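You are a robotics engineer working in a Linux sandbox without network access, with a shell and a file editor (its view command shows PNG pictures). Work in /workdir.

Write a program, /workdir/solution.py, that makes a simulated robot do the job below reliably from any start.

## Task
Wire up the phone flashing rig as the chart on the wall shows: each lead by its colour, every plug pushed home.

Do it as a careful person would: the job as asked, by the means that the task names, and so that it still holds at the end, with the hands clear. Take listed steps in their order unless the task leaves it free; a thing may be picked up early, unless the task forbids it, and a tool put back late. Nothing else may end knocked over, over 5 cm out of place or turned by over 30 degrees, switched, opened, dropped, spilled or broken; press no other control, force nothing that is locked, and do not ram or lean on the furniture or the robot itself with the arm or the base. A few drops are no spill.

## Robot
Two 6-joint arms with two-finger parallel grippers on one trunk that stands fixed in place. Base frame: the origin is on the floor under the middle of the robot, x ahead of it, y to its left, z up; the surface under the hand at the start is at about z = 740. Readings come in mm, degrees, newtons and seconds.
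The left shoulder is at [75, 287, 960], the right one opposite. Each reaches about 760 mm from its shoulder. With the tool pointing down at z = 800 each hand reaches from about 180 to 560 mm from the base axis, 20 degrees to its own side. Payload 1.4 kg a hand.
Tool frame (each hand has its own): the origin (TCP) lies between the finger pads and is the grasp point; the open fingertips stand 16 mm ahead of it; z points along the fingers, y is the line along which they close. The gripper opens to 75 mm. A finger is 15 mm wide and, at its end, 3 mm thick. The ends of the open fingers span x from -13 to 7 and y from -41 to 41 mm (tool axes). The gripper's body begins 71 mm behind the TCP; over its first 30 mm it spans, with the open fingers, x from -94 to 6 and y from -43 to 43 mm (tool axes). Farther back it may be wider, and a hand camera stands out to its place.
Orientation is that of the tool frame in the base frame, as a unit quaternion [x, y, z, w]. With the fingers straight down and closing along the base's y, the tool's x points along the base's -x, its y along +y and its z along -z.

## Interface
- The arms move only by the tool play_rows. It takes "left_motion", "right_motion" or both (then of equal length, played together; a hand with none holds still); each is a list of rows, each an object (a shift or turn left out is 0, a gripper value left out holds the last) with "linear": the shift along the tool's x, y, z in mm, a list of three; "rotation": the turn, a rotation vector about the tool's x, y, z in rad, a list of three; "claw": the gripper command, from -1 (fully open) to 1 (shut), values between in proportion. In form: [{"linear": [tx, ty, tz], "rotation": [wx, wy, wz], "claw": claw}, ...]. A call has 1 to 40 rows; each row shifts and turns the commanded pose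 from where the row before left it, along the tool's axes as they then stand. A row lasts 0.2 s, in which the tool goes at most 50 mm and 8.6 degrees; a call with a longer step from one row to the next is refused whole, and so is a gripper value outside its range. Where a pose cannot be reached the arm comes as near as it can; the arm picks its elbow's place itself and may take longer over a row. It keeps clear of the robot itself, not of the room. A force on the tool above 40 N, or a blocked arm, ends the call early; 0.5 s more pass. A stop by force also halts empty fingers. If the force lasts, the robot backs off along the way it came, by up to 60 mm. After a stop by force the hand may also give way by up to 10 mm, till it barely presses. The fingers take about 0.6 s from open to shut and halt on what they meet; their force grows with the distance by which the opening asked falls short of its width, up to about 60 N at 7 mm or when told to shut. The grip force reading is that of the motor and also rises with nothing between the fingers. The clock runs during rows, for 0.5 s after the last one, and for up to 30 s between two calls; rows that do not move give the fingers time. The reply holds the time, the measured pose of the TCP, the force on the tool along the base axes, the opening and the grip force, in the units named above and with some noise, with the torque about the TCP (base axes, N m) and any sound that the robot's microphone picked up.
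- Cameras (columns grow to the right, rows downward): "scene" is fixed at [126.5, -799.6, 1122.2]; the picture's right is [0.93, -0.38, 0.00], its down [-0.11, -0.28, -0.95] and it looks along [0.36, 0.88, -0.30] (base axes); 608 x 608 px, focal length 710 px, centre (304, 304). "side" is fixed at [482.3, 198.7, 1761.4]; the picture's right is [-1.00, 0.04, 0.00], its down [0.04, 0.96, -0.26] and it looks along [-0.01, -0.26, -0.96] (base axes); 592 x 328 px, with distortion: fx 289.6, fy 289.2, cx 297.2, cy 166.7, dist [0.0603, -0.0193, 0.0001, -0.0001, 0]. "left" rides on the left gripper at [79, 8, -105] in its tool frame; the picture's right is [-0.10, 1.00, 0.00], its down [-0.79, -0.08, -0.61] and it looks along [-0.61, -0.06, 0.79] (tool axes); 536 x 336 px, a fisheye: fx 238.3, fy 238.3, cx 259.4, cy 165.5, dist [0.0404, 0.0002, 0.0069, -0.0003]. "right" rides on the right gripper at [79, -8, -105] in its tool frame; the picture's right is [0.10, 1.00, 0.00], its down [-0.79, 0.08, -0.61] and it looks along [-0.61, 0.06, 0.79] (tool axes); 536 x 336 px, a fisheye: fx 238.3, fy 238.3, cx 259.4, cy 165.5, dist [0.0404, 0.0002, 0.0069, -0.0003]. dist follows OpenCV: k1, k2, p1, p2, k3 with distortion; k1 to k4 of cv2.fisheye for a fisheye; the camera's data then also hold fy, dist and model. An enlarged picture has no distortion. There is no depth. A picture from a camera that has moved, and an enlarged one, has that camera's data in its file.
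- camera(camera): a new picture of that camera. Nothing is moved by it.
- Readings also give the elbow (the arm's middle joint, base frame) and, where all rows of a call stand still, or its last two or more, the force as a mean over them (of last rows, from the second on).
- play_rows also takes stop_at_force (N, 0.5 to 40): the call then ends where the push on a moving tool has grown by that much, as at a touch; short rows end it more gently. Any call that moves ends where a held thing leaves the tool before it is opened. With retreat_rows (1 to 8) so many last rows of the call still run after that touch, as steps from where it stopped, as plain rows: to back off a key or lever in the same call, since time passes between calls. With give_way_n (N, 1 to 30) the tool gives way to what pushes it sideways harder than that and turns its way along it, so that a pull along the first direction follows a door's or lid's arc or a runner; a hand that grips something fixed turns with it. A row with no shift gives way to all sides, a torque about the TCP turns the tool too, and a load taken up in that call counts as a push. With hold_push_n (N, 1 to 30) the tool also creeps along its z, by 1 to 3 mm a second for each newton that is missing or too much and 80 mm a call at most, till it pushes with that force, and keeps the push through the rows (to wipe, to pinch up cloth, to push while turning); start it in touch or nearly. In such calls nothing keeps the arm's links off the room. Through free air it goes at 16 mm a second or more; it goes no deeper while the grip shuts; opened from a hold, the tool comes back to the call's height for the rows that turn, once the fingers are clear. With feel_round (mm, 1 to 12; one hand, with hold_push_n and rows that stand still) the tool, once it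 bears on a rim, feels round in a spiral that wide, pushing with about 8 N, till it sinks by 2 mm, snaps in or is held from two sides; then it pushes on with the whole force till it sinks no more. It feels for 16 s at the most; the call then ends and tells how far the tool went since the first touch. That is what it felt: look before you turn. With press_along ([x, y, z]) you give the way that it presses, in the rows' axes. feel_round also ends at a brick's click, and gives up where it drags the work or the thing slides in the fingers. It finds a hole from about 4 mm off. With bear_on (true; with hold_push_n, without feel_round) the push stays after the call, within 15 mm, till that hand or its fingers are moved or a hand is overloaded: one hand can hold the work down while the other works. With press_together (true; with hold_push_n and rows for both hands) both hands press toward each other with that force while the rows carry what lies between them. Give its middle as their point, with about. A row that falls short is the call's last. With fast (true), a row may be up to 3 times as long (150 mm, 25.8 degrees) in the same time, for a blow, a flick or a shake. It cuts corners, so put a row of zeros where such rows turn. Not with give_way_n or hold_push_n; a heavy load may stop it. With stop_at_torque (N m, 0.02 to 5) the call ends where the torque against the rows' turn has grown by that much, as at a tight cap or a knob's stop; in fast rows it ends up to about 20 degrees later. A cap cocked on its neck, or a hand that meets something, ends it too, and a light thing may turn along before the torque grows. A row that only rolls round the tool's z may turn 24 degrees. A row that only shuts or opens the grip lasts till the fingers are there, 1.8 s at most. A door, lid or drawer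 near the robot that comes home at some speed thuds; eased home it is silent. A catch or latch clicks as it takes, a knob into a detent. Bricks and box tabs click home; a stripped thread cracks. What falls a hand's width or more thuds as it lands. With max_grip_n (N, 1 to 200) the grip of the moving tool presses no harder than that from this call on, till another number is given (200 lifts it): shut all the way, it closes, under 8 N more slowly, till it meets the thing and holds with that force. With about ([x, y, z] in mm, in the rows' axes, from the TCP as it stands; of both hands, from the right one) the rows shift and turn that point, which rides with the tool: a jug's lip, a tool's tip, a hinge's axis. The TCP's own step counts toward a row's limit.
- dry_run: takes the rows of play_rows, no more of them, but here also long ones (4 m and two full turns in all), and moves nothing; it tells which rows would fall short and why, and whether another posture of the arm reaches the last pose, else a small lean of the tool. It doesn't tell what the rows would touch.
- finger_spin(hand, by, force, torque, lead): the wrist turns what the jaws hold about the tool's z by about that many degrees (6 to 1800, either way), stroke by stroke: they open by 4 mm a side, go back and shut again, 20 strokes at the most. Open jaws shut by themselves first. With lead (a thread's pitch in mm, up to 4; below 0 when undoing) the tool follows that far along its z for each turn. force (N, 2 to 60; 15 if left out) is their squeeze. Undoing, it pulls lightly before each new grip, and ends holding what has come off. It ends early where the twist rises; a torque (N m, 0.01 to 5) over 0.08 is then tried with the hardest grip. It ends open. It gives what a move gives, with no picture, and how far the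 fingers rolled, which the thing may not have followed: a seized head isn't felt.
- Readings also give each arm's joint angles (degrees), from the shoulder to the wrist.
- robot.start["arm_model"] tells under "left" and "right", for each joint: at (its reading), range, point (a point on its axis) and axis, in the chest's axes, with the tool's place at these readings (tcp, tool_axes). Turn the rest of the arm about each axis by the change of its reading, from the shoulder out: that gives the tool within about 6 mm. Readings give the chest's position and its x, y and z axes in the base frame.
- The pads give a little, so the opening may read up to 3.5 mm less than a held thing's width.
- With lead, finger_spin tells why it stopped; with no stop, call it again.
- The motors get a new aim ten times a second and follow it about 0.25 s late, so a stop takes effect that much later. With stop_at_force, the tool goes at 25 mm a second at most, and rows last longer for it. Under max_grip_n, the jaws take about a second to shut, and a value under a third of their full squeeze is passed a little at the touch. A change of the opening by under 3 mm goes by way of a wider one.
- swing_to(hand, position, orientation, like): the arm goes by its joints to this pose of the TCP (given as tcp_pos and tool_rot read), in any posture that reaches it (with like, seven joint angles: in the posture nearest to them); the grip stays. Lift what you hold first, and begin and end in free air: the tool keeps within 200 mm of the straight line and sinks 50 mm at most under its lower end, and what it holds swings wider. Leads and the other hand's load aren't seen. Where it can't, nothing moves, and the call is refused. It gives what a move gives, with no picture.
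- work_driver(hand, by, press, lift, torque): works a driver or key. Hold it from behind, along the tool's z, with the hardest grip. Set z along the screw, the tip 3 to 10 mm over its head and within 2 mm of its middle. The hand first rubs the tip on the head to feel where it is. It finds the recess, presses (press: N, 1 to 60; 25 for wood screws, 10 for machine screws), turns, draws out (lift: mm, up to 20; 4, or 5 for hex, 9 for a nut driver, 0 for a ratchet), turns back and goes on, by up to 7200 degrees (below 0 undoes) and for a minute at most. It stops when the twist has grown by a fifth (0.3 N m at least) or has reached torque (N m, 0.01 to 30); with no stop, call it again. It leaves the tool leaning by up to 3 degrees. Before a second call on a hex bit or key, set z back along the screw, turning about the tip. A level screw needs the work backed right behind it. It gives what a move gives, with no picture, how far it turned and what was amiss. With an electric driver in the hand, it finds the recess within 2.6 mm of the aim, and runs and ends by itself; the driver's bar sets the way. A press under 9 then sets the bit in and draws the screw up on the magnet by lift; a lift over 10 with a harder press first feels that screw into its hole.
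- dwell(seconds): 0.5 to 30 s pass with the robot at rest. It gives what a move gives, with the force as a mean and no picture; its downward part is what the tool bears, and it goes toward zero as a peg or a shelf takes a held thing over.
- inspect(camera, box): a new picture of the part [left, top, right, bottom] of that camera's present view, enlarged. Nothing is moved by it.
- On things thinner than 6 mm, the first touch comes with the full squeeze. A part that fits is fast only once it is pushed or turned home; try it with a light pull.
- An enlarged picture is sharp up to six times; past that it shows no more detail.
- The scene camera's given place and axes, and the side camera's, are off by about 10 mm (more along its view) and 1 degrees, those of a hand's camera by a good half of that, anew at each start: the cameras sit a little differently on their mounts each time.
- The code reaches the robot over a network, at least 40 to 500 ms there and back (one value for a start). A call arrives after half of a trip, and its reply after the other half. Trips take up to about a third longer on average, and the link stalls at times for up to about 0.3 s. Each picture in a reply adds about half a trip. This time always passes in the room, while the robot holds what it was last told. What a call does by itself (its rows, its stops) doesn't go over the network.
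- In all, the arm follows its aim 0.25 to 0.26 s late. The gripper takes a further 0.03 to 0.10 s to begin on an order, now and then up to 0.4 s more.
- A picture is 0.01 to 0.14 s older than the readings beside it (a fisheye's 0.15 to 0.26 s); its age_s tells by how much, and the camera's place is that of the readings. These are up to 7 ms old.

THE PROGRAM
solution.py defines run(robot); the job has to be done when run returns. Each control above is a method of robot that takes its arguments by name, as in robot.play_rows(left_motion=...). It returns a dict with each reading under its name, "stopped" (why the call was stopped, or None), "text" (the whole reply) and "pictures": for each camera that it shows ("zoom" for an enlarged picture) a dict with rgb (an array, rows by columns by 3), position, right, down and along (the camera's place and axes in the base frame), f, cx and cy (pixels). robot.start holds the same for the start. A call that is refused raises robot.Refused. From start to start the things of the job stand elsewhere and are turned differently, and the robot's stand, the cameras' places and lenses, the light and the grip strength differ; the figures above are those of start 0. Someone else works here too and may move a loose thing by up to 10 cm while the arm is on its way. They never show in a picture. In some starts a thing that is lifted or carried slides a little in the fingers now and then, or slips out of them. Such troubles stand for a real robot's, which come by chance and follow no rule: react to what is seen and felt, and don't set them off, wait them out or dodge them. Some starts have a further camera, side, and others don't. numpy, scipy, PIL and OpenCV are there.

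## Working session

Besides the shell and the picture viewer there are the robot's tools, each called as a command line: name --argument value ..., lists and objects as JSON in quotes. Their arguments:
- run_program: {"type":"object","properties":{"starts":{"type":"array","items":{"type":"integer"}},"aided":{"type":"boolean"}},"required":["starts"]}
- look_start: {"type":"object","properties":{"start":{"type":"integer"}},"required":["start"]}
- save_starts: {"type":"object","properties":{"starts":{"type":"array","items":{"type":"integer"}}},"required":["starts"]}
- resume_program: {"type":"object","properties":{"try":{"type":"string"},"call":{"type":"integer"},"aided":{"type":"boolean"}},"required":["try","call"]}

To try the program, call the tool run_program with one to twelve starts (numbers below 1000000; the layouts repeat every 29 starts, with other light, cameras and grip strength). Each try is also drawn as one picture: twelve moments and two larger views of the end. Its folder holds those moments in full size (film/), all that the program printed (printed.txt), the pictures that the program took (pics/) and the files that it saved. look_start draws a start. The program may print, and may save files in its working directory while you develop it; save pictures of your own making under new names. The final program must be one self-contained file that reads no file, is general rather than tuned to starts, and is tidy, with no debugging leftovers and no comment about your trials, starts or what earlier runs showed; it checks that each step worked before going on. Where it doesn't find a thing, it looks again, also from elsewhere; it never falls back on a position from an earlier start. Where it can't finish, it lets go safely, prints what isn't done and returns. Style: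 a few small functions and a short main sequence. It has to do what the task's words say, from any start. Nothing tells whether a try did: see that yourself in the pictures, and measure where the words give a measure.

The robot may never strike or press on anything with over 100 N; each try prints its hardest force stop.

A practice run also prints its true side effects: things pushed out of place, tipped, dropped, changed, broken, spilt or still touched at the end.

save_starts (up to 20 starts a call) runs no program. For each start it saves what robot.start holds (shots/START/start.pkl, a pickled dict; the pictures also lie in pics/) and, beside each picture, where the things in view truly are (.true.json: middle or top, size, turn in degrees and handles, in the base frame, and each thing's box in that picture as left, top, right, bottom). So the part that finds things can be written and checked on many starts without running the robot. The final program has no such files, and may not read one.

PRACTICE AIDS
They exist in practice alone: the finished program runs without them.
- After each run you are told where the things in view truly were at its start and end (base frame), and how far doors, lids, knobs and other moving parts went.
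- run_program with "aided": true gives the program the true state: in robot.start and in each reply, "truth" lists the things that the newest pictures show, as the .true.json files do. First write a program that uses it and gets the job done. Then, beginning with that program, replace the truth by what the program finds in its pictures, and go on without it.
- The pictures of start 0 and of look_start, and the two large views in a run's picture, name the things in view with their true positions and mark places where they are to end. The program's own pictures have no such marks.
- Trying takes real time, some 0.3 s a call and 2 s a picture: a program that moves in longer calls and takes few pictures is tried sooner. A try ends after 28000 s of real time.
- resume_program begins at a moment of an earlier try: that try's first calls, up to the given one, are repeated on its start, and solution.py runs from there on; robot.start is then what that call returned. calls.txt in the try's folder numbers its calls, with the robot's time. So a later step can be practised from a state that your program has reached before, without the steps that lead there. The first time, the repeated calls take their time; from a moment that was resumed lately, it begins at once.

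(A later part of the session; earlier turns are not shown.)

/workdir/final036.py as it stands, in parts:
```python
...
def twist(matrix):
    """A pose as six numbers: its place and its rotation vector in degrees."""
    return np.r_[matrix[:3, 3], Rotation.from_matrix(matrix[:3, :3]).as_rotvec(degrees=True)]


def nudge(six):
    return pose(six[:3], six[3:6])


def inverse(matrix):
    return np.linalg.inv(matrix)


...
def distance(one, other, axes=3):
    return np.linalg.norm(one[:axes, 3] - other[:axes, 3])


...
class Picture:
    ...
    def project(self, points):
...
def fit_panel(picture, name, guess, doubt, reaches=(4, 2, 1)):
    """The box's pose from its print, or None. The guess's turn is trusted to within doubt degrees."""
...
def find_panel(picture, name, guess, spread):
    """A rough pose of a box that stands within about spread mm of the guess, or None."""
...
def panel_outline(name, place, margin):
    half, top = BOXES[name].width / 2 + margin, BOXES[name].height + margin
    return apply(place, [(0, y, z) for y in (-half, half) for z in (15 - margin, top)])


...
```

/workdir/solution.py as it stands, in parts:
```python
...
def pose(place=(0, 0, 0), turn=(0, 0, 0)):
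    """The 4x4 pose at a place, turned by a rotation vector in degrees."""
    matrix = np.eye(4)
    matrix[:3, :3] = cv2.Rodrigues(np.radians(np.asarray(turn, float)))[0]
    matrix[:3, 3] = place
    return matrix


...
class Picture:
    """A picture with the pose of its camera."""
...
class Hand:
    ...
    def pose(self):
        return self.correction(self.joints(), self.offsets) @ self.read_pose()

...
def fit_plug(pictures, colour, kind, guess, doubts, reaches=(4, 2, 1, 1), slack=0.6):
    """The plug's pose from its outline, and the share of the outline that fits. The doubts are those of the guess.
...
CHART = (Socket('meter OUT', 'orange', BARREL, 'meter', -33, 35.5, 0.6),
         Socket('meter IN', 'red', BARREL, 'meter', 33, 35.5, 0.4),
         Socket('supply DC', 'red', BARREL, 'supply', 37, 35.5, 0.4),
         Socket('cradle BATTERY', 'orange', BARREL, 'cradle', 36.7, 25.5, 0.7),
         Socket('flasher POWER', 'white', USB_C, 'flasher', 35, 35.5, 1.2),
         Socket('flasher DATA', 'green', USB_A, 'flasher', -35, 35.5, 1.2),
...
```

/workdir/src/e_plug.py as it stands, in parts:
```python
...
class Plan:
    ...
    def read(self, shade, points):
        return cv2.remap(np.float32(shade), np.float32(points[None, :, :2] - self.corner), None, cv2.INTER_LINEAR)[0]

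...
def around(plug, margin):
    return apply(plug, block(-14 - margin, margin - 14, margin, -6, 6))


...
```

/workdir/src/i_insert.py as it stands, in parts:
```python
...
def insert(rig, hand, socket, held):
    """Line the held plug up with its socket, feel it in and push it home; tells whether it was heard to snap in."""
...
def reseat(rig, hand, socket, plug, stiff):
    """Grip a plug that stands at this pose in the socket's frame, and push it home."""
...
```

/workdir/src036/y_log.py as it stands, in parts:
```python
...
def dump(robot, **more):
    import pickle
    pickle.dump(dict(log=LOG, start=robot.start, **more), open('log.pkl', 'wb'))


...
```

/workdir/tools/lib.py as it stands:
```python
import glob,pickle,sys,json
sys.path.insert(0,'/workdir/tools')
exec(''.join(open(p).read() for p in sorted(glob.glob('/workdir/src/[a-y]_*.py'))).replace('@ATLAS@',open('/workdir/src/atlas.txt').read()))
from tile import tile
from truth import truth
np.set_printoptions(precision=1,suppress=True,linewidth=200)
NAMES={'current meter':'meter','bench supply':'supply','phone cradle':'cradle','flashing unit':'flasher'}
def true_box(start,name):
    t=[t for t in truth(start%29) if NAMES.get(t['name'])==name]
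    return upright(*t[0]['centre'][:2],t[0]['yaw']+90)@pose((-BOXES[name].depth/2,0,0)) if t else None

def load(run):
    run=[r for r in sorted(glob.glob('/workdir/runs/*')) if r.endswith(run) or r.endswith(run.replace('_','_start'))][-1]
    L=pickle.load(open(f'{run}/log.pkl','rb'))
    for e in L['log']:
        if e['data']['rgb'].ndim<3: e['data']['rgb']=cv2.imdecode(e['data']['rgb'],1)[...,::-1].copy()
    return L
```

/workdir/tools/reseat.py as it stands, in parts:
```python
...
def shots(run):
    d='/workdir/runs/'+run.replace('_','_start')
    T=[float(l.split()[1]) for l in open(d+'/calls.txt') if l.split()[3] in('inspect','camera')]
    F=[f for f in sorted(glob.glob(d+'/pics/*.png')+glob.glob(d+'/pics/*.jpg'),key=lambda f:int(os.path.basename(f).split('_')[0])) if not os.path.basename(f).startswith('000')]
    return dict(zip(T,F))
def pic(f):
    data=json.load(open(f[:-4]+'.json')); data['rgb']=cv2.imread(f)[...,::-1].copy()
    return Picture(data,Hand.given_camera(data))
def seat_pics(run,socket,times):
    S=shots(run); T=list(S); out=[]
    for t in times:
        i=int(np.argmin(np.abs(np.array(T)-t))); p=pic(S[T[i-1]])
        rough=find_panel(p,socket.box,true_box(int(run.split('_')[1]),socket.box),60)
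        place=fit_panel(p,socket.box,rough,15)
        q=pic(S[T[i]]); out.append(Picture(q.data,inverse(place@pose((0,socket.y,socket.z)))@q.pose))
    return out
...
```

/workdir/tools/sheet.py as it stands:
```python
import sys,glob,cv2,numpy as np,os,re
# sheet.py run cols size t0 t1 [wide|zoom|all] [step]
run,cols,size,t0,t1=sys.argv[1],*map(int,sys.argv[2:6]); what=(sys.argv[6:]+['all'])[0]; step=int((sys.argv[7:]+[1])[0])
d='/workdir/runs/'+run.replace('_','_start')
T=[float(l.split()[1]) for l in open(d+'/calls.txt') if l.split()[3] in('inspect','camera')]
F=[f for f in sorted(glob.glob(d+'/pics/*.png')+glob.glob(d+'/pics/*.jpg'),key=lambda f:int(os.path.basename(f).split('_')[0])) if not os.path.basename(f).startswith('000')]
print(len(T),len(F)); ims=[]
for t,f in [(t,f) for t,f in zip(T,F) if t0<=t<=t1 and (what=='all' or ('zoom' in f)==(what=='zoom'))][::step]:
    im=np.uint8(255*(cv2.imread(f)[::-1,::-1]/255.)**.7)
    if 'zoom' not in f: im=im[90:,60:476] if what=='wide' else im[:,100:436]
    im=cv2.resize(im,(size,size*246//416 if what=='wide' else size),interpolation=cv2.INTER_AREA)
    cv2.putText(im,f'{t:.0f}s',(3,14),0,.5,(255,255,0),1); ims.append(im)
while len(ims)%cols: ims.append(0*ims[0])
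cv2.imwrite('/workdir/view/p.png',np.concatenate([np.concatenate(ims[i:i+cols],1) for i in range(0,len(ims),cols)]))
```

View /workdir/view/p.png

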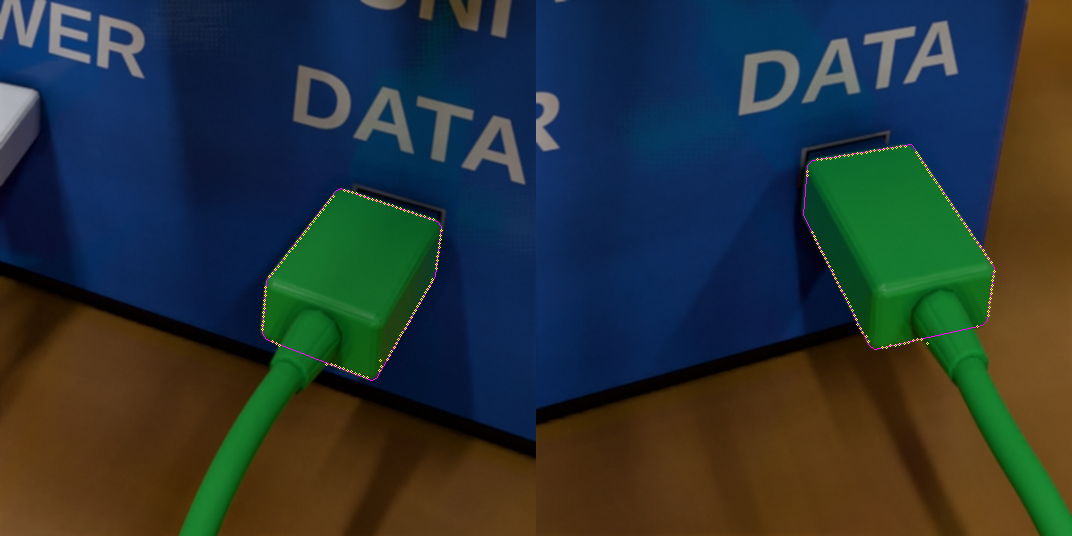

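```bash
cd /workdir && cat > /tmp/t1.py <<'EOF'
import sys; sys.path.insert(0,'/workdir/tools')
__name__='x'
exec(open('/workdir/tools/reseat.py').read())
S=shots('037_213'); name='flasher'
P={t:pic(S[t]) for t in (685.8,696.6,721.7,722.4,723.0,728.5,729.1,729.8)}
R={}
for t in (685.8,696.6,721.7,722.4,728.5,729.1):
    p=P[t]; rough=find_panel(p,name,true_box(213,name),60); R[t]=fit_panel(p,name,rough,15) if rough is not None else None
    print(t,None if R[t] is None else twist(R[t]),getattr(p,'note',0),p.data['f'],p.data['cx'],p.data['cy'])
    if R[t] is not None:
        px=p.project(panel_outline(name,R[t],5)); print('    outline',px.min(0),px.max(0))
rng=np.random.default_rng(0)
for k in range(30):
    d=rng.normal(0,1,6)*(5,7,4,1.5,1.5,4); g=R[728.5]@nudge(d)
    a=fit_panel(P[728.5],name,g,2,(12,4,2)); n1=P[728.5].note
    b=None if a is None else fit_panel(P[729.1],name,a,2,(2,1))
    print(d,None if a is None else (twist(inverse(R[728.5])@a),n1),None if b is None else (twist(inverse(R[728.5])@b),P[729.1].note))
EOF
python3 /tmp/t1.py
```

```text
685.8 [ 482.9 -160.3  750.6   -2.    -3.6    0.3] (94, 94, 185) 630.9 179.0 222.0
    outline [ 10.1 111.4] [522.1 425.7]
696.6 [ 483.2 -161.7  748.    -2.    -3.4    1.8] (94, 96, 185) 589.8 177.4 209.6
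    outline [  5.8 113.4] [519.6 422.8]
721.7 [ 505.7 -169.8  748.2   -2.2   -3.6    8.6] (163, 164, 185) 821.9 273.6 504.7
    outline [-37.2 105.4] [469.2 491.7]
722.4 [ 505.7 -169.8  748.2   -2.2   -3.6    8.7] (163, 164, 185) 928.3 276.5 500.9
    outline [-74.4  50.1] [497.5 486.3]
728.5 [ 499.4 -174.3  747.3   -2.1   -2.9    9.3] (163, 164, 185) 549.5 65.3 482.0
    outline [-37.2 160.7] [401.4 437.4]
729.1 [ 499.5 -174.3  747.3   -2.1   -2.9    9.3] (163, 163, 185) 600.7 69.5 506.1
    outline [-42.4 155.2] [437.  457.5]
[ 0.6 -0.9  2.6  0.2 -0.8  1.4] (array([ 0.,  0.,  0.,  0., -0.,  0.]), (163, 164, 185)) (array([ 0.1, -0. ,  0. , -0. , -0. , -0. ]), (163, 163, 185))
[ 6.5  6.6 -2.8 -1.9 -0.9  0.2] (array([ 0., -0., -0., -0., -0., -0.]), (163, 164, 185)) (array([ 0.1, -0. ,  0. , -0. , -0. , -0. ]), (163, 163, 185))
[-11.6  -1.5  -5.   -1.1  -0.8  -1.3] None None
[ 2.1  7.3 -0.5  2.  -1.   1.4] (array([ 0.,  0.,  0.,  0., -0.,  0.]), (163, 164, 185)) (array([ 0.1, -0. ,  0. , -0. , -0. , -0. ]), (163, 163, 185))
[ 4.5  0.7 -3.  -1.4 -0.7  0.9] (array([ 0.,  0.,  0., -0., -0., -0.]), (163, 164, 185)) (array([ 0.1, -0. ,  0. , -0. , -0. , -0. ]), (163, 163, 185))
[-5.  -1.5 -0.6  0.8  0.3  1.4] (array([-0.,  0.,  0.,  0.,  0.,  0.]), (163, 164, 185)) (array([ 0.1, -0. ,  0. , -0. , -0. , -0. ]), (163, 163, 185))
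[-3.3 -0.9  3.1  2.2 -1.9  6.1] (array([ 0.,  0.,  0.,  0., -0.,  0.]), (164, 164, 185)) (array([ 0.1, -0. ,  0. , -0. , -0. , -0. ]), (163, 163, 185))
[ 6.7  5.5  1.1 -0.5  2.2  7.8] (array([-0.,  0.,  0.,  0.,  0.,  0.]), (163, 164, 185)) (array([ 0.1, -0. ,  0. , -0. , -0. , -0. ]), (163, 163, 185))
[ 9.   9.2  1.4 -1.8 -0.   2.6] None None
[-6.4  2.8  1.7  1.  -1.8 -2.6] (array([ 0.,  0., -0.,  0., -0.,  0.]), (164, 164, 185)) (array([ 0.1, -0. ,  0. , -0. , -0. , -0. ]), (163, 163, 185))
[-2.2 -8.2  7.  -0.7  0.5 -1. ] (array([-0., -0., -0., -0.,  0., -0.]), (163, 164, 185)) (array([ 0.1, -0. ,  0. , -0. , -0. , -0. ]), (163, 163, 185))
[ 7.9  9.2  2.5 -3.3  0.1  2.7] None None
[ 5.  -4.3  7.3 -2.  -1.   3.7] (array([ 0.,  0.,  0.,  0., -0.,  0.]), (163, 164, 185)) (array([ 0.1, -0. ,  0. , -0. , -0. , -0. ]), (163, 163, 185))
[ 0.2 14.   0.8 -0.9 -0.6 -4.4] None None
[-6.4  4.4  2.3  1.9 -1.1  6.8] (array([ 0.,  0.,  0.,  0., -0.,  0.]), (164, 164, 185)) (array([ 0.1, -0. ,  0. , -0. , -0. , -0. ]), (163, 163, 185))
[-1.4 11.  -1.7 -1.1  0.4  4.1] (array([ 0. ,  0.1,  0. ,  0.1, -0.1,  0.1]), (161, 163, 185)) (array([ 0.1,  0. ,  0. , -0. , -0. , -0. ]), (163, 163, 185))
[ 0.8 -4.1 -5.4 -2.1  0.8  4. ] (array([-0.,  0.,  0.,  0.,  0.,  0.]), (163, 164, 185)) (array([ 0.1, -0. ,  0. , -0. , -0. , -0. ]), (163, 163, 185))
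[-0.8 -7.5  3.5 -1.9 -1.1  2.5] (array([ 0., -0.,  0., -0., -0.,  0.]), (163, 164, 185)) (array([ 0.1, -0. ,  0. , -0. , -0. , -0. ]), (163, 163, 185))
[-11.3   2.7  -2.3   0.2  -0.1   0.8] (array([-0.,  0., -0.,  0.,  0.,  0.]), (164, 164, 185)) (array([ 0.1, -0. ,  0. , -0. , -0. , -0. ]), (163, 163, 185))
[ 3.5 -5.3  5.7  1.1  1.3  4.7] (array([-0.,  0.,  0.,  0., -0.,  0.]), (163, 164, 185)) (array([ 0.1, -0. ,  0. , -0. , -0. , -0. ]), (163, 163, 185))
[ 3.9  5.9  0.3 -2.1 -0.2 -3.1] (array([ 0., -0., -0., -0.,  0., -0.]), (163, 164, 185)) (array([ 0.1, -0. ,  0. , -0. , -0. , -0. ]), (163, 163, 185))
[-7.1  1.8 -2.3 -1.5 -1.6  1.1] (array([ 0., -0.,  0., -0., -0.,  0.]), (163, 164, 185)) (array([ 0.1, -0. ,  0. , -0. , -0. , -0. ]), (163, 163, 185))
[ 1.8  9.3 -0.1  1.6  2.1  4.6] (array([-0.,  0.,  0.,  0.,  0.,  0.]), (163, 164, 185)) (array([ 0.1, -0. ,  0. , -0. , -0. , -0. ]), (163, 163, 185))
[-11.8   8.6   1.4   0.6   0.6   1.5] (array([-0.,  0.,  0.,  0.,  0.,  0.]), (164, 164, 185)) (array([ 0.1, -0. ,  0. , -0. , -0. , -0. ]), (163, 163, 185))
[ 1.6 -2.5 -7.6 -0.2 -1.2  4.3] (array([ 0.,  0.,  0.,  0., -0.,  0.]), (163, 164, 185)) (array([ 0.1, -0. ,  0. , -0. , -0. , -0. ]), (163, 163, 185))
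[-1.4  0.6 -3.4 -0.8 -0.  -5.9] (array([ 0., -0., -0., -0.,  0., -0.]), (163, 164, 185)) (array([ 0.1, -0. ,  0. , -0. , -0. , -0. ]), (163, 163, 185))
[ 1.5 -0.7 -4.7 -3.6  0.8 -1.2] (array([-0., -0., -0., -0.,  0., -0.]), (163, 164, 185)) (array([ 0.1, -0. ,  0. , -0. , -0. , -0. ]), (163, 163, 185))
[-2.7 -1.7  7.3 -0.1  0.1 -5.9] (array([ 0., -0., -0., -0.,  0., -0.]), (164, 164, 185)) (array([ 0.1, -0. ,  0. , -0. , -0. , -0. ]), (163, 163, 185))
[8.2 6.4 4.3 0.1 1.4 1.5] (array([-0.,  0.,  0.,  0.,  0.,  0.]), (163, 164, 185)) (array([ 0.1, -0. ,  0. , -0. , -0. , -0. ]), (163, 163, 185))
[ 3.1 -1.1 -5.9  1.5 -2.9 -1. ] (array([ 0.,  0.,  0.,  0., -0.,  0.]), (163, 164, 185)) (array([ 0.1, -0. ,  0. , -0. , -0. , -0. ]), (163, 163, 185))
```

```bash
cd /workdir && cat > /tmp/t2.py <<'EOF'
import sys; sys.path.insert(0,'/workdir/tools')
__name__='x'
exec(open('/workdir/tools/reseat.py').read())
s=CHART[5]; P=seat_pics('037_213',s,(723,729.8)); pickle.dump([(p.data,p.pose) for p in P],open('/tmp/P213.pkl','wb'))
rng=np.random.default_rng(0)
for k in range(30):
    Q=[Picture(p.data,nudge(rng.normal(0,1,6)*(.1+k/60))@p.pose) for p in P]
    plug,share=fit_plug(Q,s.colour,s.kind,pose(),(12,6,6,40,20,20),(8,4,2,1,1),0.8)
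    print(twist(plug),round(share,2))
EOF
python3 /tmp/t2.py; grep -n "def seen_seated" -A22 runs/037_start213/solution.py; grep -n "def secure" -A16 runs/037_start213/solution.py
```

```text
[-5.7  0.6  0.4 -1.2  1.8 -5.5] 0.86
[-5.8  0.6  0.3 -1.   1.8 -5.5] 0.85
[-6.   0.5  0.6 -1.1  1.9 -5.4] 0.85
[-5.7  0.6  0.5 -0.9  1.9 -5.2] 0.85
[-6.   0.7  0.8 -1.3  1.8 -5.5] 0.85
[-5.4  0.5  0.4 -1.4  1.9 -5.5] 0.86
[-5.2  0.6  0.3 -1.5  1.5 -5.5] 0.85
[-5.8  0.8  0.3 -1.   1.7 -5.1] 0.85
[-6.   0.3  0.5 -1.4  1.8 -5.3] 0.86
[-6.2  0.5  0.7 -0.8  2.2 -5.3] 0.85
[-6.4  0.8  0.8 -1.6  1.9 -5.6] 0.85
[-6.3  0.8  0.7 -1.1  2.1 -5.3] 0.85
[-5.4  0.4 -0.2 -1.2  1.3 -5.4] 0.86
[-5.8  0.4  0.6 -1.5  1.8 -5.7] 0.85
[-5.8  0.8  0.8 -1.4  1.8 -5.6] 0.86
[-5.   0.4 -0.1 -1.5  0.9 -5.7] 0.85
[-6.   0.7  0.4 -1.   1.6 -5.5] 0.85
[-4.7  0.7 -0.4 -1.5  1.4 -5.1] 0.85
[-6.1  0.6  0.2 -0.1  2.4 -5.9] 0.85
[-5.8  0.1 -0.2 -2.1  0.9 -5.6] 0.86
[-4.8  0.8 -0.1 -1.9  2.  -5.6] 0.86
[-4.7  0.6 -0.4 -1.2  1.1 -5.6] 0.86
[-5.   1.  -0.1 -1.2  1.5 -5.8] 0.85
[-5.8  0.4 -0.6 -1.   1.6 -5.9] 0.86
[-6.4  0.8  0.3 -1.6  1.8 -5.2] 0.86
[-6.3  0.7  1.3 -2.3  1.9 -5.6] 0.86
[-5.5  0.3  0.5 -1.5  1.4 -5.5] 0.86
[-6.3  0.3  1.5 -1.3  2.2 -5.6] 0.85
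[-4.5  0.3  0.1 -2.   1.2 -5.4] 0.85
[-5.9  0.8  0.6  0.1  2.7 -5.5] 0.86
1221:def seen_seated(rig, hand, socket):
1222-    """The pose of the plug in the socket's frame, as seen from two sides, or None if none shows there."""
1223-    pictures = []
1224-    for yaw in (25, -25, 0):
1225-        if len(pictures) < 2:
1226-            views = [rig.place(socket) @ aimed((-35 - back, 0, 75 + back), yaw, 35) for back in range(0, 50, 8)]
1227-            hand.travel(max(views, key=lambda view: min(18, clearance(apply(view, gripper(75)), rig.solids()))), 6)
1228-            if hand.reading('finger_gap') < 70:
1229-                hand.grip(75)
1230-            track_box(rig, hand, socket.box)
1231-            if resight(rig, hand, socket.box, (2, 1)):
1232-                picture = hand.zoom(around(rig.place(socket), 24))
1233-                pictures.append(Picture(picture.data, inverse(rig.place(socket)) @ picture.pose))
1234-    if not pictures:
1235-        raise Trouble('the socket cannot be seen')
1236-    plug, share = fit_plug(pictures, socket.colour, socket.kind, pose(), (12, 6, 6, 40, 20, 20), (8, 4, 2, 1, 1), 0.8)
1237-    return plug if share > 0.55 else None
1238-
1239-
1240-def reseat(rig, hand, socket, plug, stiff):
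1241-    """Grip a plug that stands at this pose in the socket's frame, and push it home."""
1242-    hand.grip(socket.kind.width + 14)
1243-    for height, within in ((40, 6), (20, 2), (8, 3), (0, 1.5)):
1255:def secure(rig, socket):
1256-    """Look whether the socket's plug is there and home, and push it again if it stands out."""
1257-    hand = rig.call(rig.pluggers(socket)[0])
1258-    for pushes in range(4):
1259-        plug = seen_seated(rig, hand, socket)
1260-        if plug is None:
1261-            del rig.filled[socket]
1262-            return
1263-        proud = -plug[0, 3] - socket.gap
1264-        rig.filled[socket] = proud < 0.7 and np.hypot(*plug[1:3, 3]) < 2.5
1265-        if rig.filled[socket] or pushes == 3:
1266-            return
1267-        reseat(rig, hand, socket, plug, pushes > 0 and proud > 1.2)
1268-
1269-
1270-# ---------------------------------------------------------------- the job
1271-
```

```bash
cd /workdir && cat > /tmp/t3.py <<'EOF'
import sys; sys.path.insert(0,'/workdir/tools')
__name__='x'
exec(open('/workdir/tools/reseat.py').read())
S=shots('037_213'); name='flasher'; s=CHART[5]
lens=pic(S[733.9]).data
def boxof(p):
    # the fisheye box of a zoom: edges' midpoints and corners
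    n=p.rgb.shape[0]; px=np.array([(0,0),(n,n),(0,n),(n,0),(n/2,n/2)],float); ray=np.c_[(px-(p.data['cx'],p.data['cy']))/p.data['f'],np.ones(5)]
    return Picture(lens,np.eye(4)).project(ray*100).ravel()
def want(p,points):
    pixels=Picture(lens,p.pose).project(points); size=np.array([536,336]); half=np.clip(np.ptp(pixels,axis=0).max()/2,40,167); m=np.clip((pixels.min(0)+pixels.max(0))/2,half,size-half); return np.r_[m-half,m+half,m]
for a,b,c,sk in ((721.7,722.4,723.0,s),(728.5,729.1,729.8,s),(1077.1,1077.8,1078.4,CHART[4])):
    p=pic(S[b]); R=fit_panel(p,name,find_panel(p,name,true_box(213,name),60),15)
    print(S[a],S[b],S[c])
    print(a,boxof(pic(S[a]))); print(b,boxof(p)); print('  want',want(p,panel_outline(name,R,5)))
    q=pic(S[c]); print(c,boxof(q)); print('  want',want(q,around(R@pose((0,sk.y,sk.z)),24))); print(twist(inverse(p.pose)@q.pose))
EOF
python3 /tmp/t3.py
```

```text
/workdir/runs/037_start213/pics/525_zoom.png /workdir/runs/037_start213/pics/526_zoom.png /workdir/runs/037_start213/pics/527_zoom.png
721.7 [189.1  35.8 333.3 174.3 182.5 174.3 327.   35.6 257.8  98.5]
722.4 [195.   48.8 324.5 174.3 190.2 174.3 320.   48.5 257.3 106.8]
  want [173.3  39.6 315.2 181.6 244.3 110.6]
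723.0 [202.1  43.1 288.  123.1 197.9 123.8 285.9  41.6 242.9  79.9]
  want [187.3  38.1 267.3 118.1 227.3  78.1]
[-0.  0.  0.  0.  0.  0.]
/workdir/runs/037_start213/pics/531_zoom.png /workdir/runs/037_start213/pics/532_zoom.png /workdir/runs/037_start213/pics/533_zoom.png
728.5 [235.7  -9.4 431.5 185.2 231.3 188.8 412.2   9.  340.9  79.5]
729.1 [236.1  -4.4 419.5 175.8 232.  177.3 401.6  11.2 332.8  77.5]
  want [215.5   8.7 391.1 184.3 303.3  96.5]
729.8 [222.7  33.5 311.3 114.7 219.6 114.5 307.4  34.1 265.5  70.9]
  want [209.7  35.6 289.7 115.6 249.7  75.6]
[-0.  -0.1 -0.1  0.  -0.  -0. ]
/workdir/runs/037_start213/pics/768_zoom.png /workdir/runs/037_start213/pics/769_zoom.png /workdir/runs/037_start213/pics/770_zoom.png
1077.1 [172.   31.  326.3 179.3 163.3 179.  319.9  28.4 243.6  96.7]
1077.8 [167.9  29.1 323.4 178.3 158.6 177.9 317.   25.6 239.4  94.6]
  want [168.9  29.4 317.5 178.1 243.2 103.8]
1078.4 [224.5  30.3 313.9 111.8 221.4 111.4 309.6  31.2 267.7  67.7]
  want [227.2  31.5 307.2 111.5 267.2  71.5]
[-0.  0. -0.  0. -0. -0.]
```

```bash
cd /workdir && cat > /tmp/t4.py <<'EOF'
import sys; sys.path.insert(0,'/workdir/tools')
__name__='x'
exec(open('/workdir/tools/reseat.py').read())
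S=shots('037_213'); name='flasher'
P={t:pic(S[t]) for t in (721.7,722.4,728.5,729.1)}
rng=np.random.default_rng(0)
for t,u in ((721.7,722.4),(728.5,729.1)):
  R=fit_panel(P[t],name,find_panel(P[t],name,true_box(213,name),60),15)
  for k in range(60):
    d=rng.normal(0,1,6)*(8,8,3,1,1,3)+(-10,12,0,0,0,-5); g=R@nudge(d)
    a=fit_panel(P[t],name,g,2,(12,4,2)); n1=P[t].note
    if a is not None and distance(a,R)>2:
        b=fit_panel(P[u],name,a,2,(2,1))
        print(d,twist(inverse(R)@a),n1,None if b is None else (twist(inverse(R)@b),P[u].note))
EOF
python3 /tmp/t4.py
cat > /tmp/t5.py <<'EOF'
import glob,re,numpy as np,collections
D=collections.defaultdict(list)
for f in sorted(glob.glob('/workdir/runs/03*/notes.txt')+glob.glob('/workdir/runs/02[5-9]*/notes.txt')):
    for l in open(f):
        m=re.search(r'panel \[([^\]]*)\] \((\d+), (\d+), (\d+)\)',l)
        if m: D[int(m[4])].append((int(m[2]),int(m[3]),f.split('/')[-2],m[1]))
for k,v in D.items():
    g=np.array([a[0] for a in v]); print(k,len(g),np.percentile(g,[0,.1,.5,1,2,5,25,50,100]))
    for a in sorted(v)[:10]: print('    ',a)
EOF
python3 /tmp/t5.py
```

```text
[-2.8 12.8 -2.2 -0.9 -0.5 -4.3] [ 6.6 15.5 -4.6 -2.5  1.7 -4.6] (8, 12, 185) (array([ 5.3, 15.2, -4.2, -2.6,  2.4, -4.9]), (9, 11, 185))
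[ 0.8 18.3  0.8 -0.3  1.5  0.9] [ 5.6 15.6 -4.6 -2.4  2.8 -4.5] (9, 12, 185) (array([ 5. , 15.2, -4.2, -2.7,  2.7, -4.9]), (9, 11, 185))
[ 4.4 22.5  1.1 -1.2 -0.  -3. ] [ 5.9 15.4 -4.4 -2.5  2.1 -4.7] (9, 12, 185) (array([ 5.1, 15.2, -4.1, -2.7,  2.5, -4.9]), (9, 11, 185))
[-9.6 28.   0.6 -0.6 -0.4 -8.3] [ 1.4 33.1 -1.6 -2.9  1.  -5. ] (11, 15, 185) (array([ 2.3, 33.6, -1.8, -2.8,  0.7, -4.5]), (11, 12, 185))
[-12.3  24.6  -1.3  -0.7   0.2  -1.9] [ 1.9 33.6 -1.9 -2.8  1.1 -4.7] (9, 15, 185) (array([ 2.4, 33.7, -1.9, -2.8,  0.7, -4.5]), (11, 12, 185))
[-7.6 11.2 -3.6 -2.4  0.5 -5.9] [ 5.2 15.1 -4.1 -2.7  2.4 -5. ] (8, 12, 185) (array([ 5. , 15.1, -4.1, -2.7,  2.6, -5. ]), (9, 11, 185))
[-14.2  10.1   5.4  -0.    0.1  -9.5] [ 4.7 14.3 -3.8 -3.1  2.5 -6. ] (9, 12, 185) (array([ 5.2, 14.5, -4. , -3.1,  2.4, -5.9]), (8, 11, 185))
[ 3.2 19.3  3.2  0.   0.9 -3.9] [ 5.5 15.3 -4.3 -2.6  2.3 -4.8] (9, 12, 185) (array([ 5.1, 15.2, -4.1, -2.7,  2.6, -5. ]), (9, 11, 185))
[-13.8  23.1   1.1  -0.5  -1.9  -8.9] [ 1.5 32.6 -1.2 -3.   0.3 -5.1] (11, 15, 185) (array([ 2.4, 33.5, -1.8, -2.8,  0.5, -4.5]), (11, 12, 185))
[-8.9 30.5 -2.4  0.6 -0.2 -3.3] [ 2.2 33.5 -1.9 -2.8  0.8 -4.6] (11, 15, 185) (array([ 2.5, 33.7, -1.9, -2.8,  0.6, -4.4]), (11, 12, 185))
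[-13.1  32.4  -1.   -1.2   0.2  -5.1] [ 1.8 33.1 -1.6 -2.9  0.7 -4.8] (11, 15, 185) (array([ 2.4, 33.6, -1.9, -2.8,  0.6, -4.5]), (11, 12, 185))
[12.  20.3 -2.3 -1.3 -1.  -5.1] [ 14.7  13.  -10.5  -5.7   3.7 -10.2] (11, 17, 185) (array([ 14.4,  14.5, -11.6,  -5. ,   6.3,  -9.4]), (13, 14, 185))
[-11.8   7.8  -8.8   0.1  -1.1  -8. ] [  6.9   6.1 -26.1  -1.4  -1.7  -2.2] (13, 20, 185) (array([ 12.4,   9.3, -28.6,   0.1,  -2.7,  -0.1]), (13, 16, 185))
[-0.4 17.1  1.7 -3.8  0.3 -5.1] [ 6.2 15.4 -4.5 -2.5  1.9 -4.7] (9, 12, 185) (array([ 5.2, 15.2, -4.2, -2.7,  2.5, -4.9]), (9, 11, 185))
[ 3.9 13.2  3.7 -0.1 -0.5 -4.1] [ 7.7  9.2 -9.7 -1.   6.4 -1.6] (8, 12, 185) (array([ 5.6,  9.4, -9.3, -0.7,  8.4, -1.1]), (9, 11, 185))
74 1109 [22.   23.   27.   29.08 36.   38.   46.   50.   72.  ]
     (22, 22, '026_start34', '-0.1  6.  -1.7  0.5  1.2  0.9')
     (23, 23, '032_start102', '-5.1 -1.5 -0.3  0.3  1.2 -1.2')
     (23, 23, '033_start113', '-2.4  1.7  3.7 -0.1 -0.1  1.2')
     (24, 24, '030_start102', '-0.1  0.7  4.8  0.  -0.   0.5')
     (26, 26, '032_start102', ' 3.6  0.1  0.1 -0.5  1.3  0.5')
     (27, 28, '026_start37', '-0.4  0.5  5.  -0.1 -1.  -0.4')
     (27, 28, '033_start115', '0.7 1.3 3.9 0.1 0.2 0.5')
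     (28, 29, '026_start46', ' 1.6  0.7  4.9  0.  -1.3 -0.7')
     (28, 29, '026_start49', '-0.3  1.3  3.8  0.1 -0.4  0.3')
     (28, 30, '026_start43', '-0.8  0.7  1.2  0.1  0.5  1.4')
108 1386 [16.    32.385 35.    37.    39.    42.    48.    57.    95.   ]
     (16, 18, '030_start101', ' 2.  -2.6  0.2 -0.2  0.3 -0.1')
     (32, 37, '033_start100', ' 1.2 -0.3  0.3 -0.1  0.1 -0.2')
     (33, 36, '030_start101', ' 3.7  1.1  1.3  0.5 -0.1 -0.2')
     (34, 39, '033_start103', ' 0.8  0.4  0.  -0.1 -0.1 -0.1')
     (35, 37, '030_start101', ' 1.3 -0.9 -1.1 -0.1  0.2 -0.1')
     (35, 38, '033_start115', '-0.8  0.4  0.8  0.2  0.2  0.3')
     (35, 39, '026_start47', ' 5.4  2.2  2.4  0.5 -0.7  0. ')
     (35, 39, '033_start112', ' 0.2 -0.  -0.1  0.   0.   0. ')
     (35, 41, '030_start101', ' 0.6  0.2 -0.3 -0.   0.1  0.3')
     (36, 38, '032_start102', ' 3.6 -2.3  0.5 -0.1 -0.2 -0.4')
92 1293 [10.    12.292 24.46  31.    35.84  38.    46.    74.    91.   ]
     (10, 10, '033_start110', '-2.   2.7  1.6  0.2 -0.2  0.6')
     (12, 13, '032_start110', '-10.5  -7.1  -1.4   0.2   1.    3.3')
     (13, 13, '032_start100', '-5.1  1.9  0.1 -0.1 -0.3 -1.8')
     (13, 14, '032_start107', '-23.6   2.4  -0.5  -0.6  -1.7  10.4')
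     (21, 24, '032_start102', '-1.1  0.5  2.7 -0.   0.2  0.7')
     (24, 24, '033_start103', '-1.7 -0.   2.6 -0.1 -0.2  0.2')
     (24, 25, '033_start115', '-1.4 -1.4  2.1 -0.2  0.1  0.5')
     (25, 27, '033_start110', ' 2.8 -0.1 -0.6 -0.2  0.3  0.3')
     (26, 26, '033_start110', '-1.2 -4.2  3.1  0.1  0.1 -0.8')
     (26, 27, '032_start110', ' 6.7 -1.6 -0.1 -0.2 -0.6 -0.2')
185 1403 [  8.      8.804  70.03   76.     80.     84.     94.    154.    173.   ]
     (8, 11, '026_start49', '16.6  3.1 -5.  -2.8  2.4  2.8')
     (8, 12, '033_start110', '13.1  2.3 -6.5 -1.9  0.9  3.5')
     (10, 11, '026_start49', '-0.2  0.1  0.2  0.1  0.1  0.1')
     (12, 19, '026_start39', '15.6  7.2 -9.6 -3.9  4.6 -2.8')
     (13, 16, '026_start39', '-0.1  0.2 -0.2  0.   0.4  0.1')
     (58, 68, '026_start32', ' 1.6 -2.3  0.8  0.1  0.1  0.5')
     (65, 70, '033_start112', '-1.6 -1.3  2.7  0.1 -0.3  0.1')
     (70, 74, '033_start110', '-2.2 -0.9  2.7  0.  -0.2  0.2')
     (73, 83, '026_start34', '-2.5 -1.4  2.   0.   0.   0.2')
     (75, 79, '032_start100', '-1.8 -1.4  2.8  0.  -0.1  0. ')
```

```bash
cd /workdir && for r in runs/037_* runs/036_*; do echo "== $r $(tail -1 $r/calls.txt)"; grep -v "^All four" $r/printed.txt; done; python3 tools/sheet.py 037_221 10 140 90 330 all 1
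```

```text
== runs/037_start211 816 1417.5 s play_rows
cradle PHONE: the fingers did not shut on the plug as they should
== runs/037_start212 790 1102.0 s play_rows
== runs/037_start213 1453 2087.1 s play_rows
flasher DATA: its plug was not found
flasher DATA: its plug was not found
flasher DATA: the fingers did not shut on the plug as they should
flasher DATA: the fingers did not shut on the plug as they should
flasher DATA: the fingers did not shut on the plug as they should
flasher DATA: the fingers did not shut on the plug as they should
flasher DATA: the fingers did not shut on the plug as they should
flasher DATA: the fingers did not shut on the plug as they should
Not done: green lead to flasher DATA.
== runs/037_start214 647 915.6 s play_rows
== runs/037_start215 741 982.8 s play_rows
== runs/037_start216 793 1015.6 s play_rows
== runs/037_start217 686 1061.8 s play_rows
== runs/037_start218 672 935.5 s play_rows
== runs/037_start219 728 1129.0 s play_rows
== runs/037_start220 827 1075.9 s play_rows
cradle PHONE: the cradle cannot be seen
cradle PHONE: the cradle cannot be seen
== runs/037_start221 1408 1965.7 s play_rows
meter OUT: the left hand is held back
meter OUT: its plug was not found
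meter OUT: its plug was not found
== runs/037_start222 665 863.2 s play_rows
== runs/036_start199 688 937.4 s play_rows
flasher DATA: the plug has turned in the fingers
== runs/036_start200 705 898.8 s play_rows
== runs/036_start201 1198 1640.2 s play_rows
supply USB: the plug would not go in
== runs/036_start202 814 1066.5 s play_rows
== runs/036_start203 1104 1354.3 s play_rows
supply USB: its plug lies out of reach
supply USB: its plug lies out of reach
== runs/036_start204 1289 1763.4 s play_rows
flasher DATA: the plug slipped
cradle PHONE: the fingers did not shut on the plug as they should
cradle PHONE: the fingers did not shut on the plug as they should
== runs/036_start205 727 1039.9 s play_rows
supply USB: the plug slipped
== runs/036_start206 928 1535.8 s play_rows
== runs/036_start207 913 1163.3 s play_rows
flasher DATA: its plug lies out of reach
cradle PHONE: the fingers did not shut on the plug as they should
== runs/036_start208 792 1121.8 s play_rows
cradle PHONE: the fingers did not shut on the plug as they should
== runs/036_start209 652 951.5 s play_rows
== runs/036_start210 892 1322.2 s play_rows
flasher DATA: the fingers did not shut on the plug as they should
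flasher DATA: the fingers did not shut on the plug as they should
cradle PHONE: the fingers did not shut on the plug as they should
cradle PHONE: the fingers did not shut on the plug as they should
401 401
```

View /workdir/view/p.png

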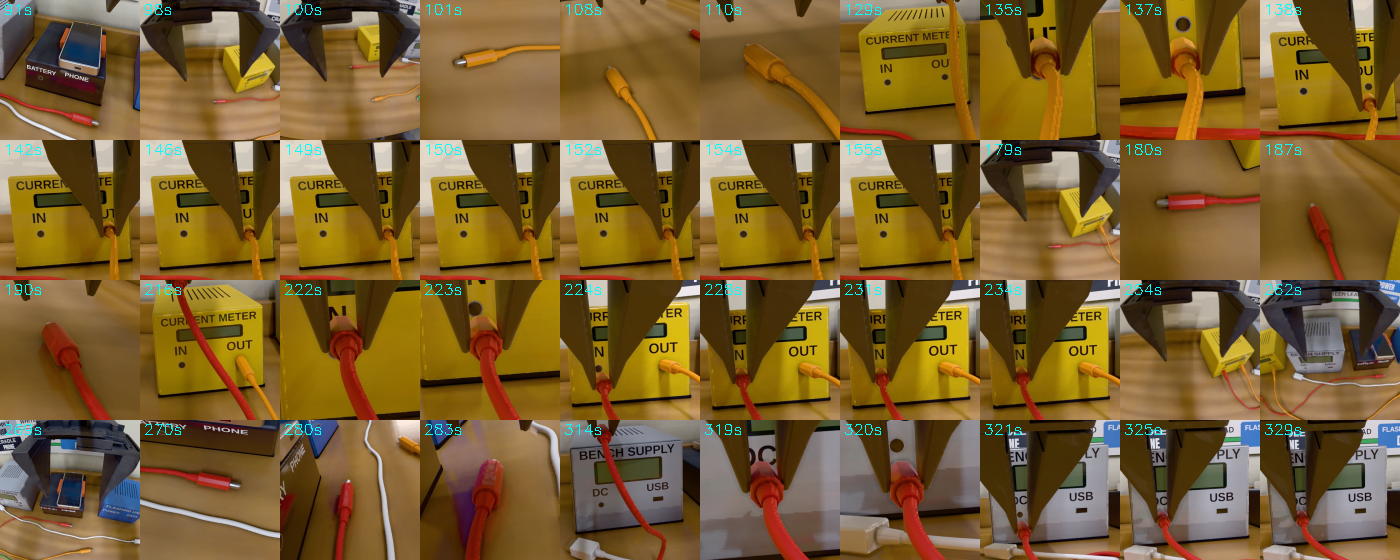

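```bash
cd /workdir && python3 tools/sheet.py 037_221 12 116 1000 1700 all 1
```

```text
401 401
```

View /workdir/view/p.png

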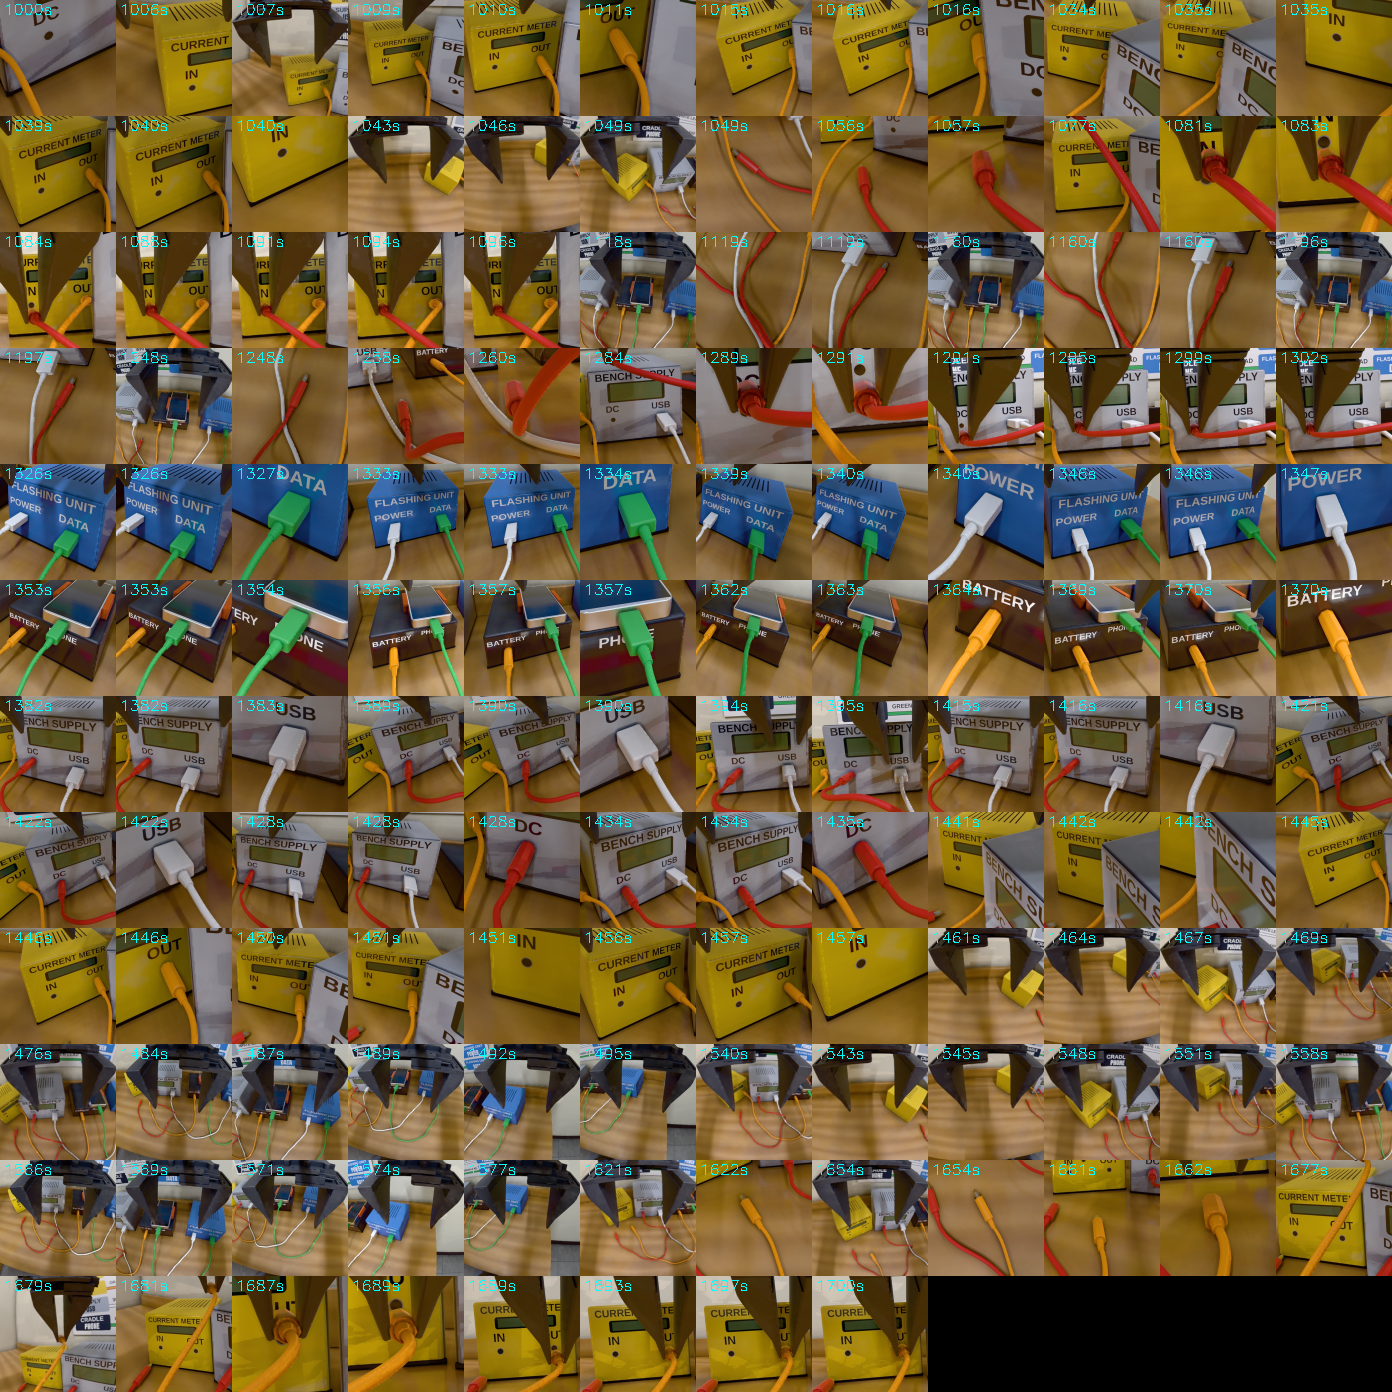

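```bash
cd /workdir && python3 tools/sheet.py 037_221 4 350 250 1010 wide 1
```

```text
401 401
```

View /workdir/view/p.png

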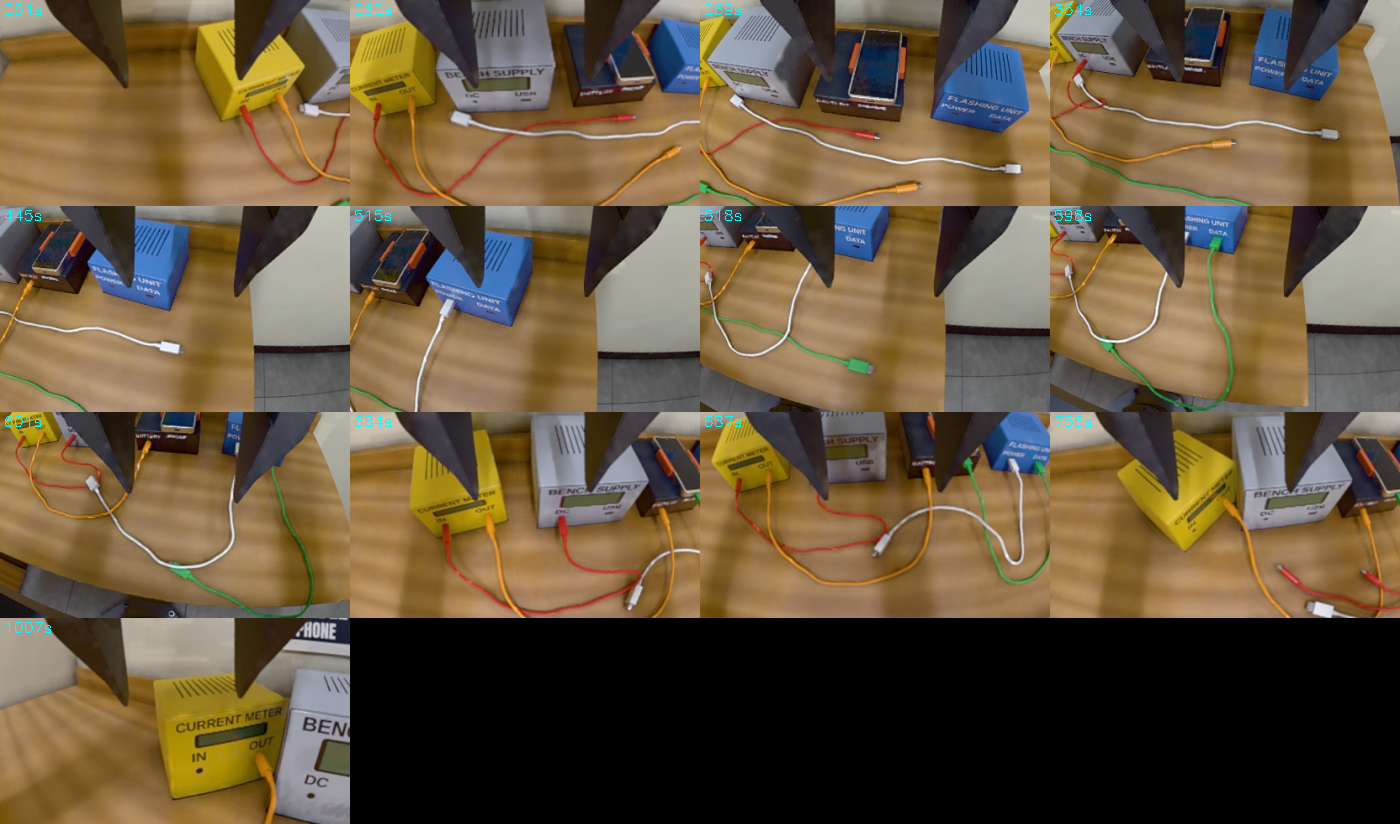

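```bash
cd /workdir && awk '$2>680 && $2<800' runs/037_start221/calls.txt | tr '\n' ';'; ls runs/037_start221/film; python3 tools/sheet.py 037_221 4 350 686 800 all 1
```

```text
463 682.3 s play_rows;464 684.0 s play_rows;465 684.2 s camera;466 684.8 s inspect;467 687.2 s play_rows;468 687.4 s camera;469 688.0 s inspect;470 692.7 s play_rows;471 694.1 s play_rows;472 699.4 s play_rows;473 700.9 s play_rows;474 702.1 s play_rows;475 703.2 s play_rows;476 704.8 s play_rows;477 705.9 s play_rows;478 707.0 s play_rows;479 708.2 s play_rows;480 709.4 s play_rows;481 710.5 s play_rows;482 711.7 s play_rows;483 713.6 s play_rows;484 714.8 s play_rows;485 715.9 s play_rows;486 717.1 s play_rows;487 718.2 s play_rows;488 719.4 s play_rows;489 720.5 s play_rows;490 721.7 s play_rows;491 722.8 s play_rows;492 724.0 s play_rows;493 725.5 s play_rows;494 727.1 s play_rows;495 729.2 s play_rows;496 730.9 s play_rows;497 733.2 s play_rows;498 735.6 s play_rows;499 737.4 s play_rows;500 739.8 s play_rows;501 741.2 s play_rows;502 742.7 s play_rows;503 744.9 s play_rows;504 746.4 s play_rows;505 751.2 s play_rows;506 752.9 s play_rows;507 755.9 s play_rows;508 756.1 s camera;509 756.7 s inspect;510 759.7 s play_rows;511 761.3 s play_rows;512 765.4 s play_rows;513 767.0 s play_rows;514 767.2 s inspect;515 768.8 s play_rows;516 769.0 s inspect;517 770.3 s play_rows;518 771.4 s play_rows;519 773.0 s play_rows;520 774.2 s play_rows;521 775.3 s play_rows;522 776.5 s play_rows;523 777.6 s play_rows;524 779.1 s play_rows;525 780.3 s play_rows;526 781.4 s play_rows;527 782.5 s play_rows;528 783.7 s play_rows;529 784.9 s play_rows;530 786.4 s play_rows;531 788.6 s play_rows;532 791.3 s play_rows;533 794.0 s play_rows;534 794.2 s inspect;535 795.7 s play_rows;536 797.2 s play_rows;537 798.4 s play_rows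;538 799.5 s play_rows;00_0s.png
01_51s.png
02_120s.png
03_185s.png
04_287s.png
05_447s.png
06_687s.png
07_852s.png
08_1051s.png
09_1293s.png
10_1675s.png
11_1966s.png
401 401
```

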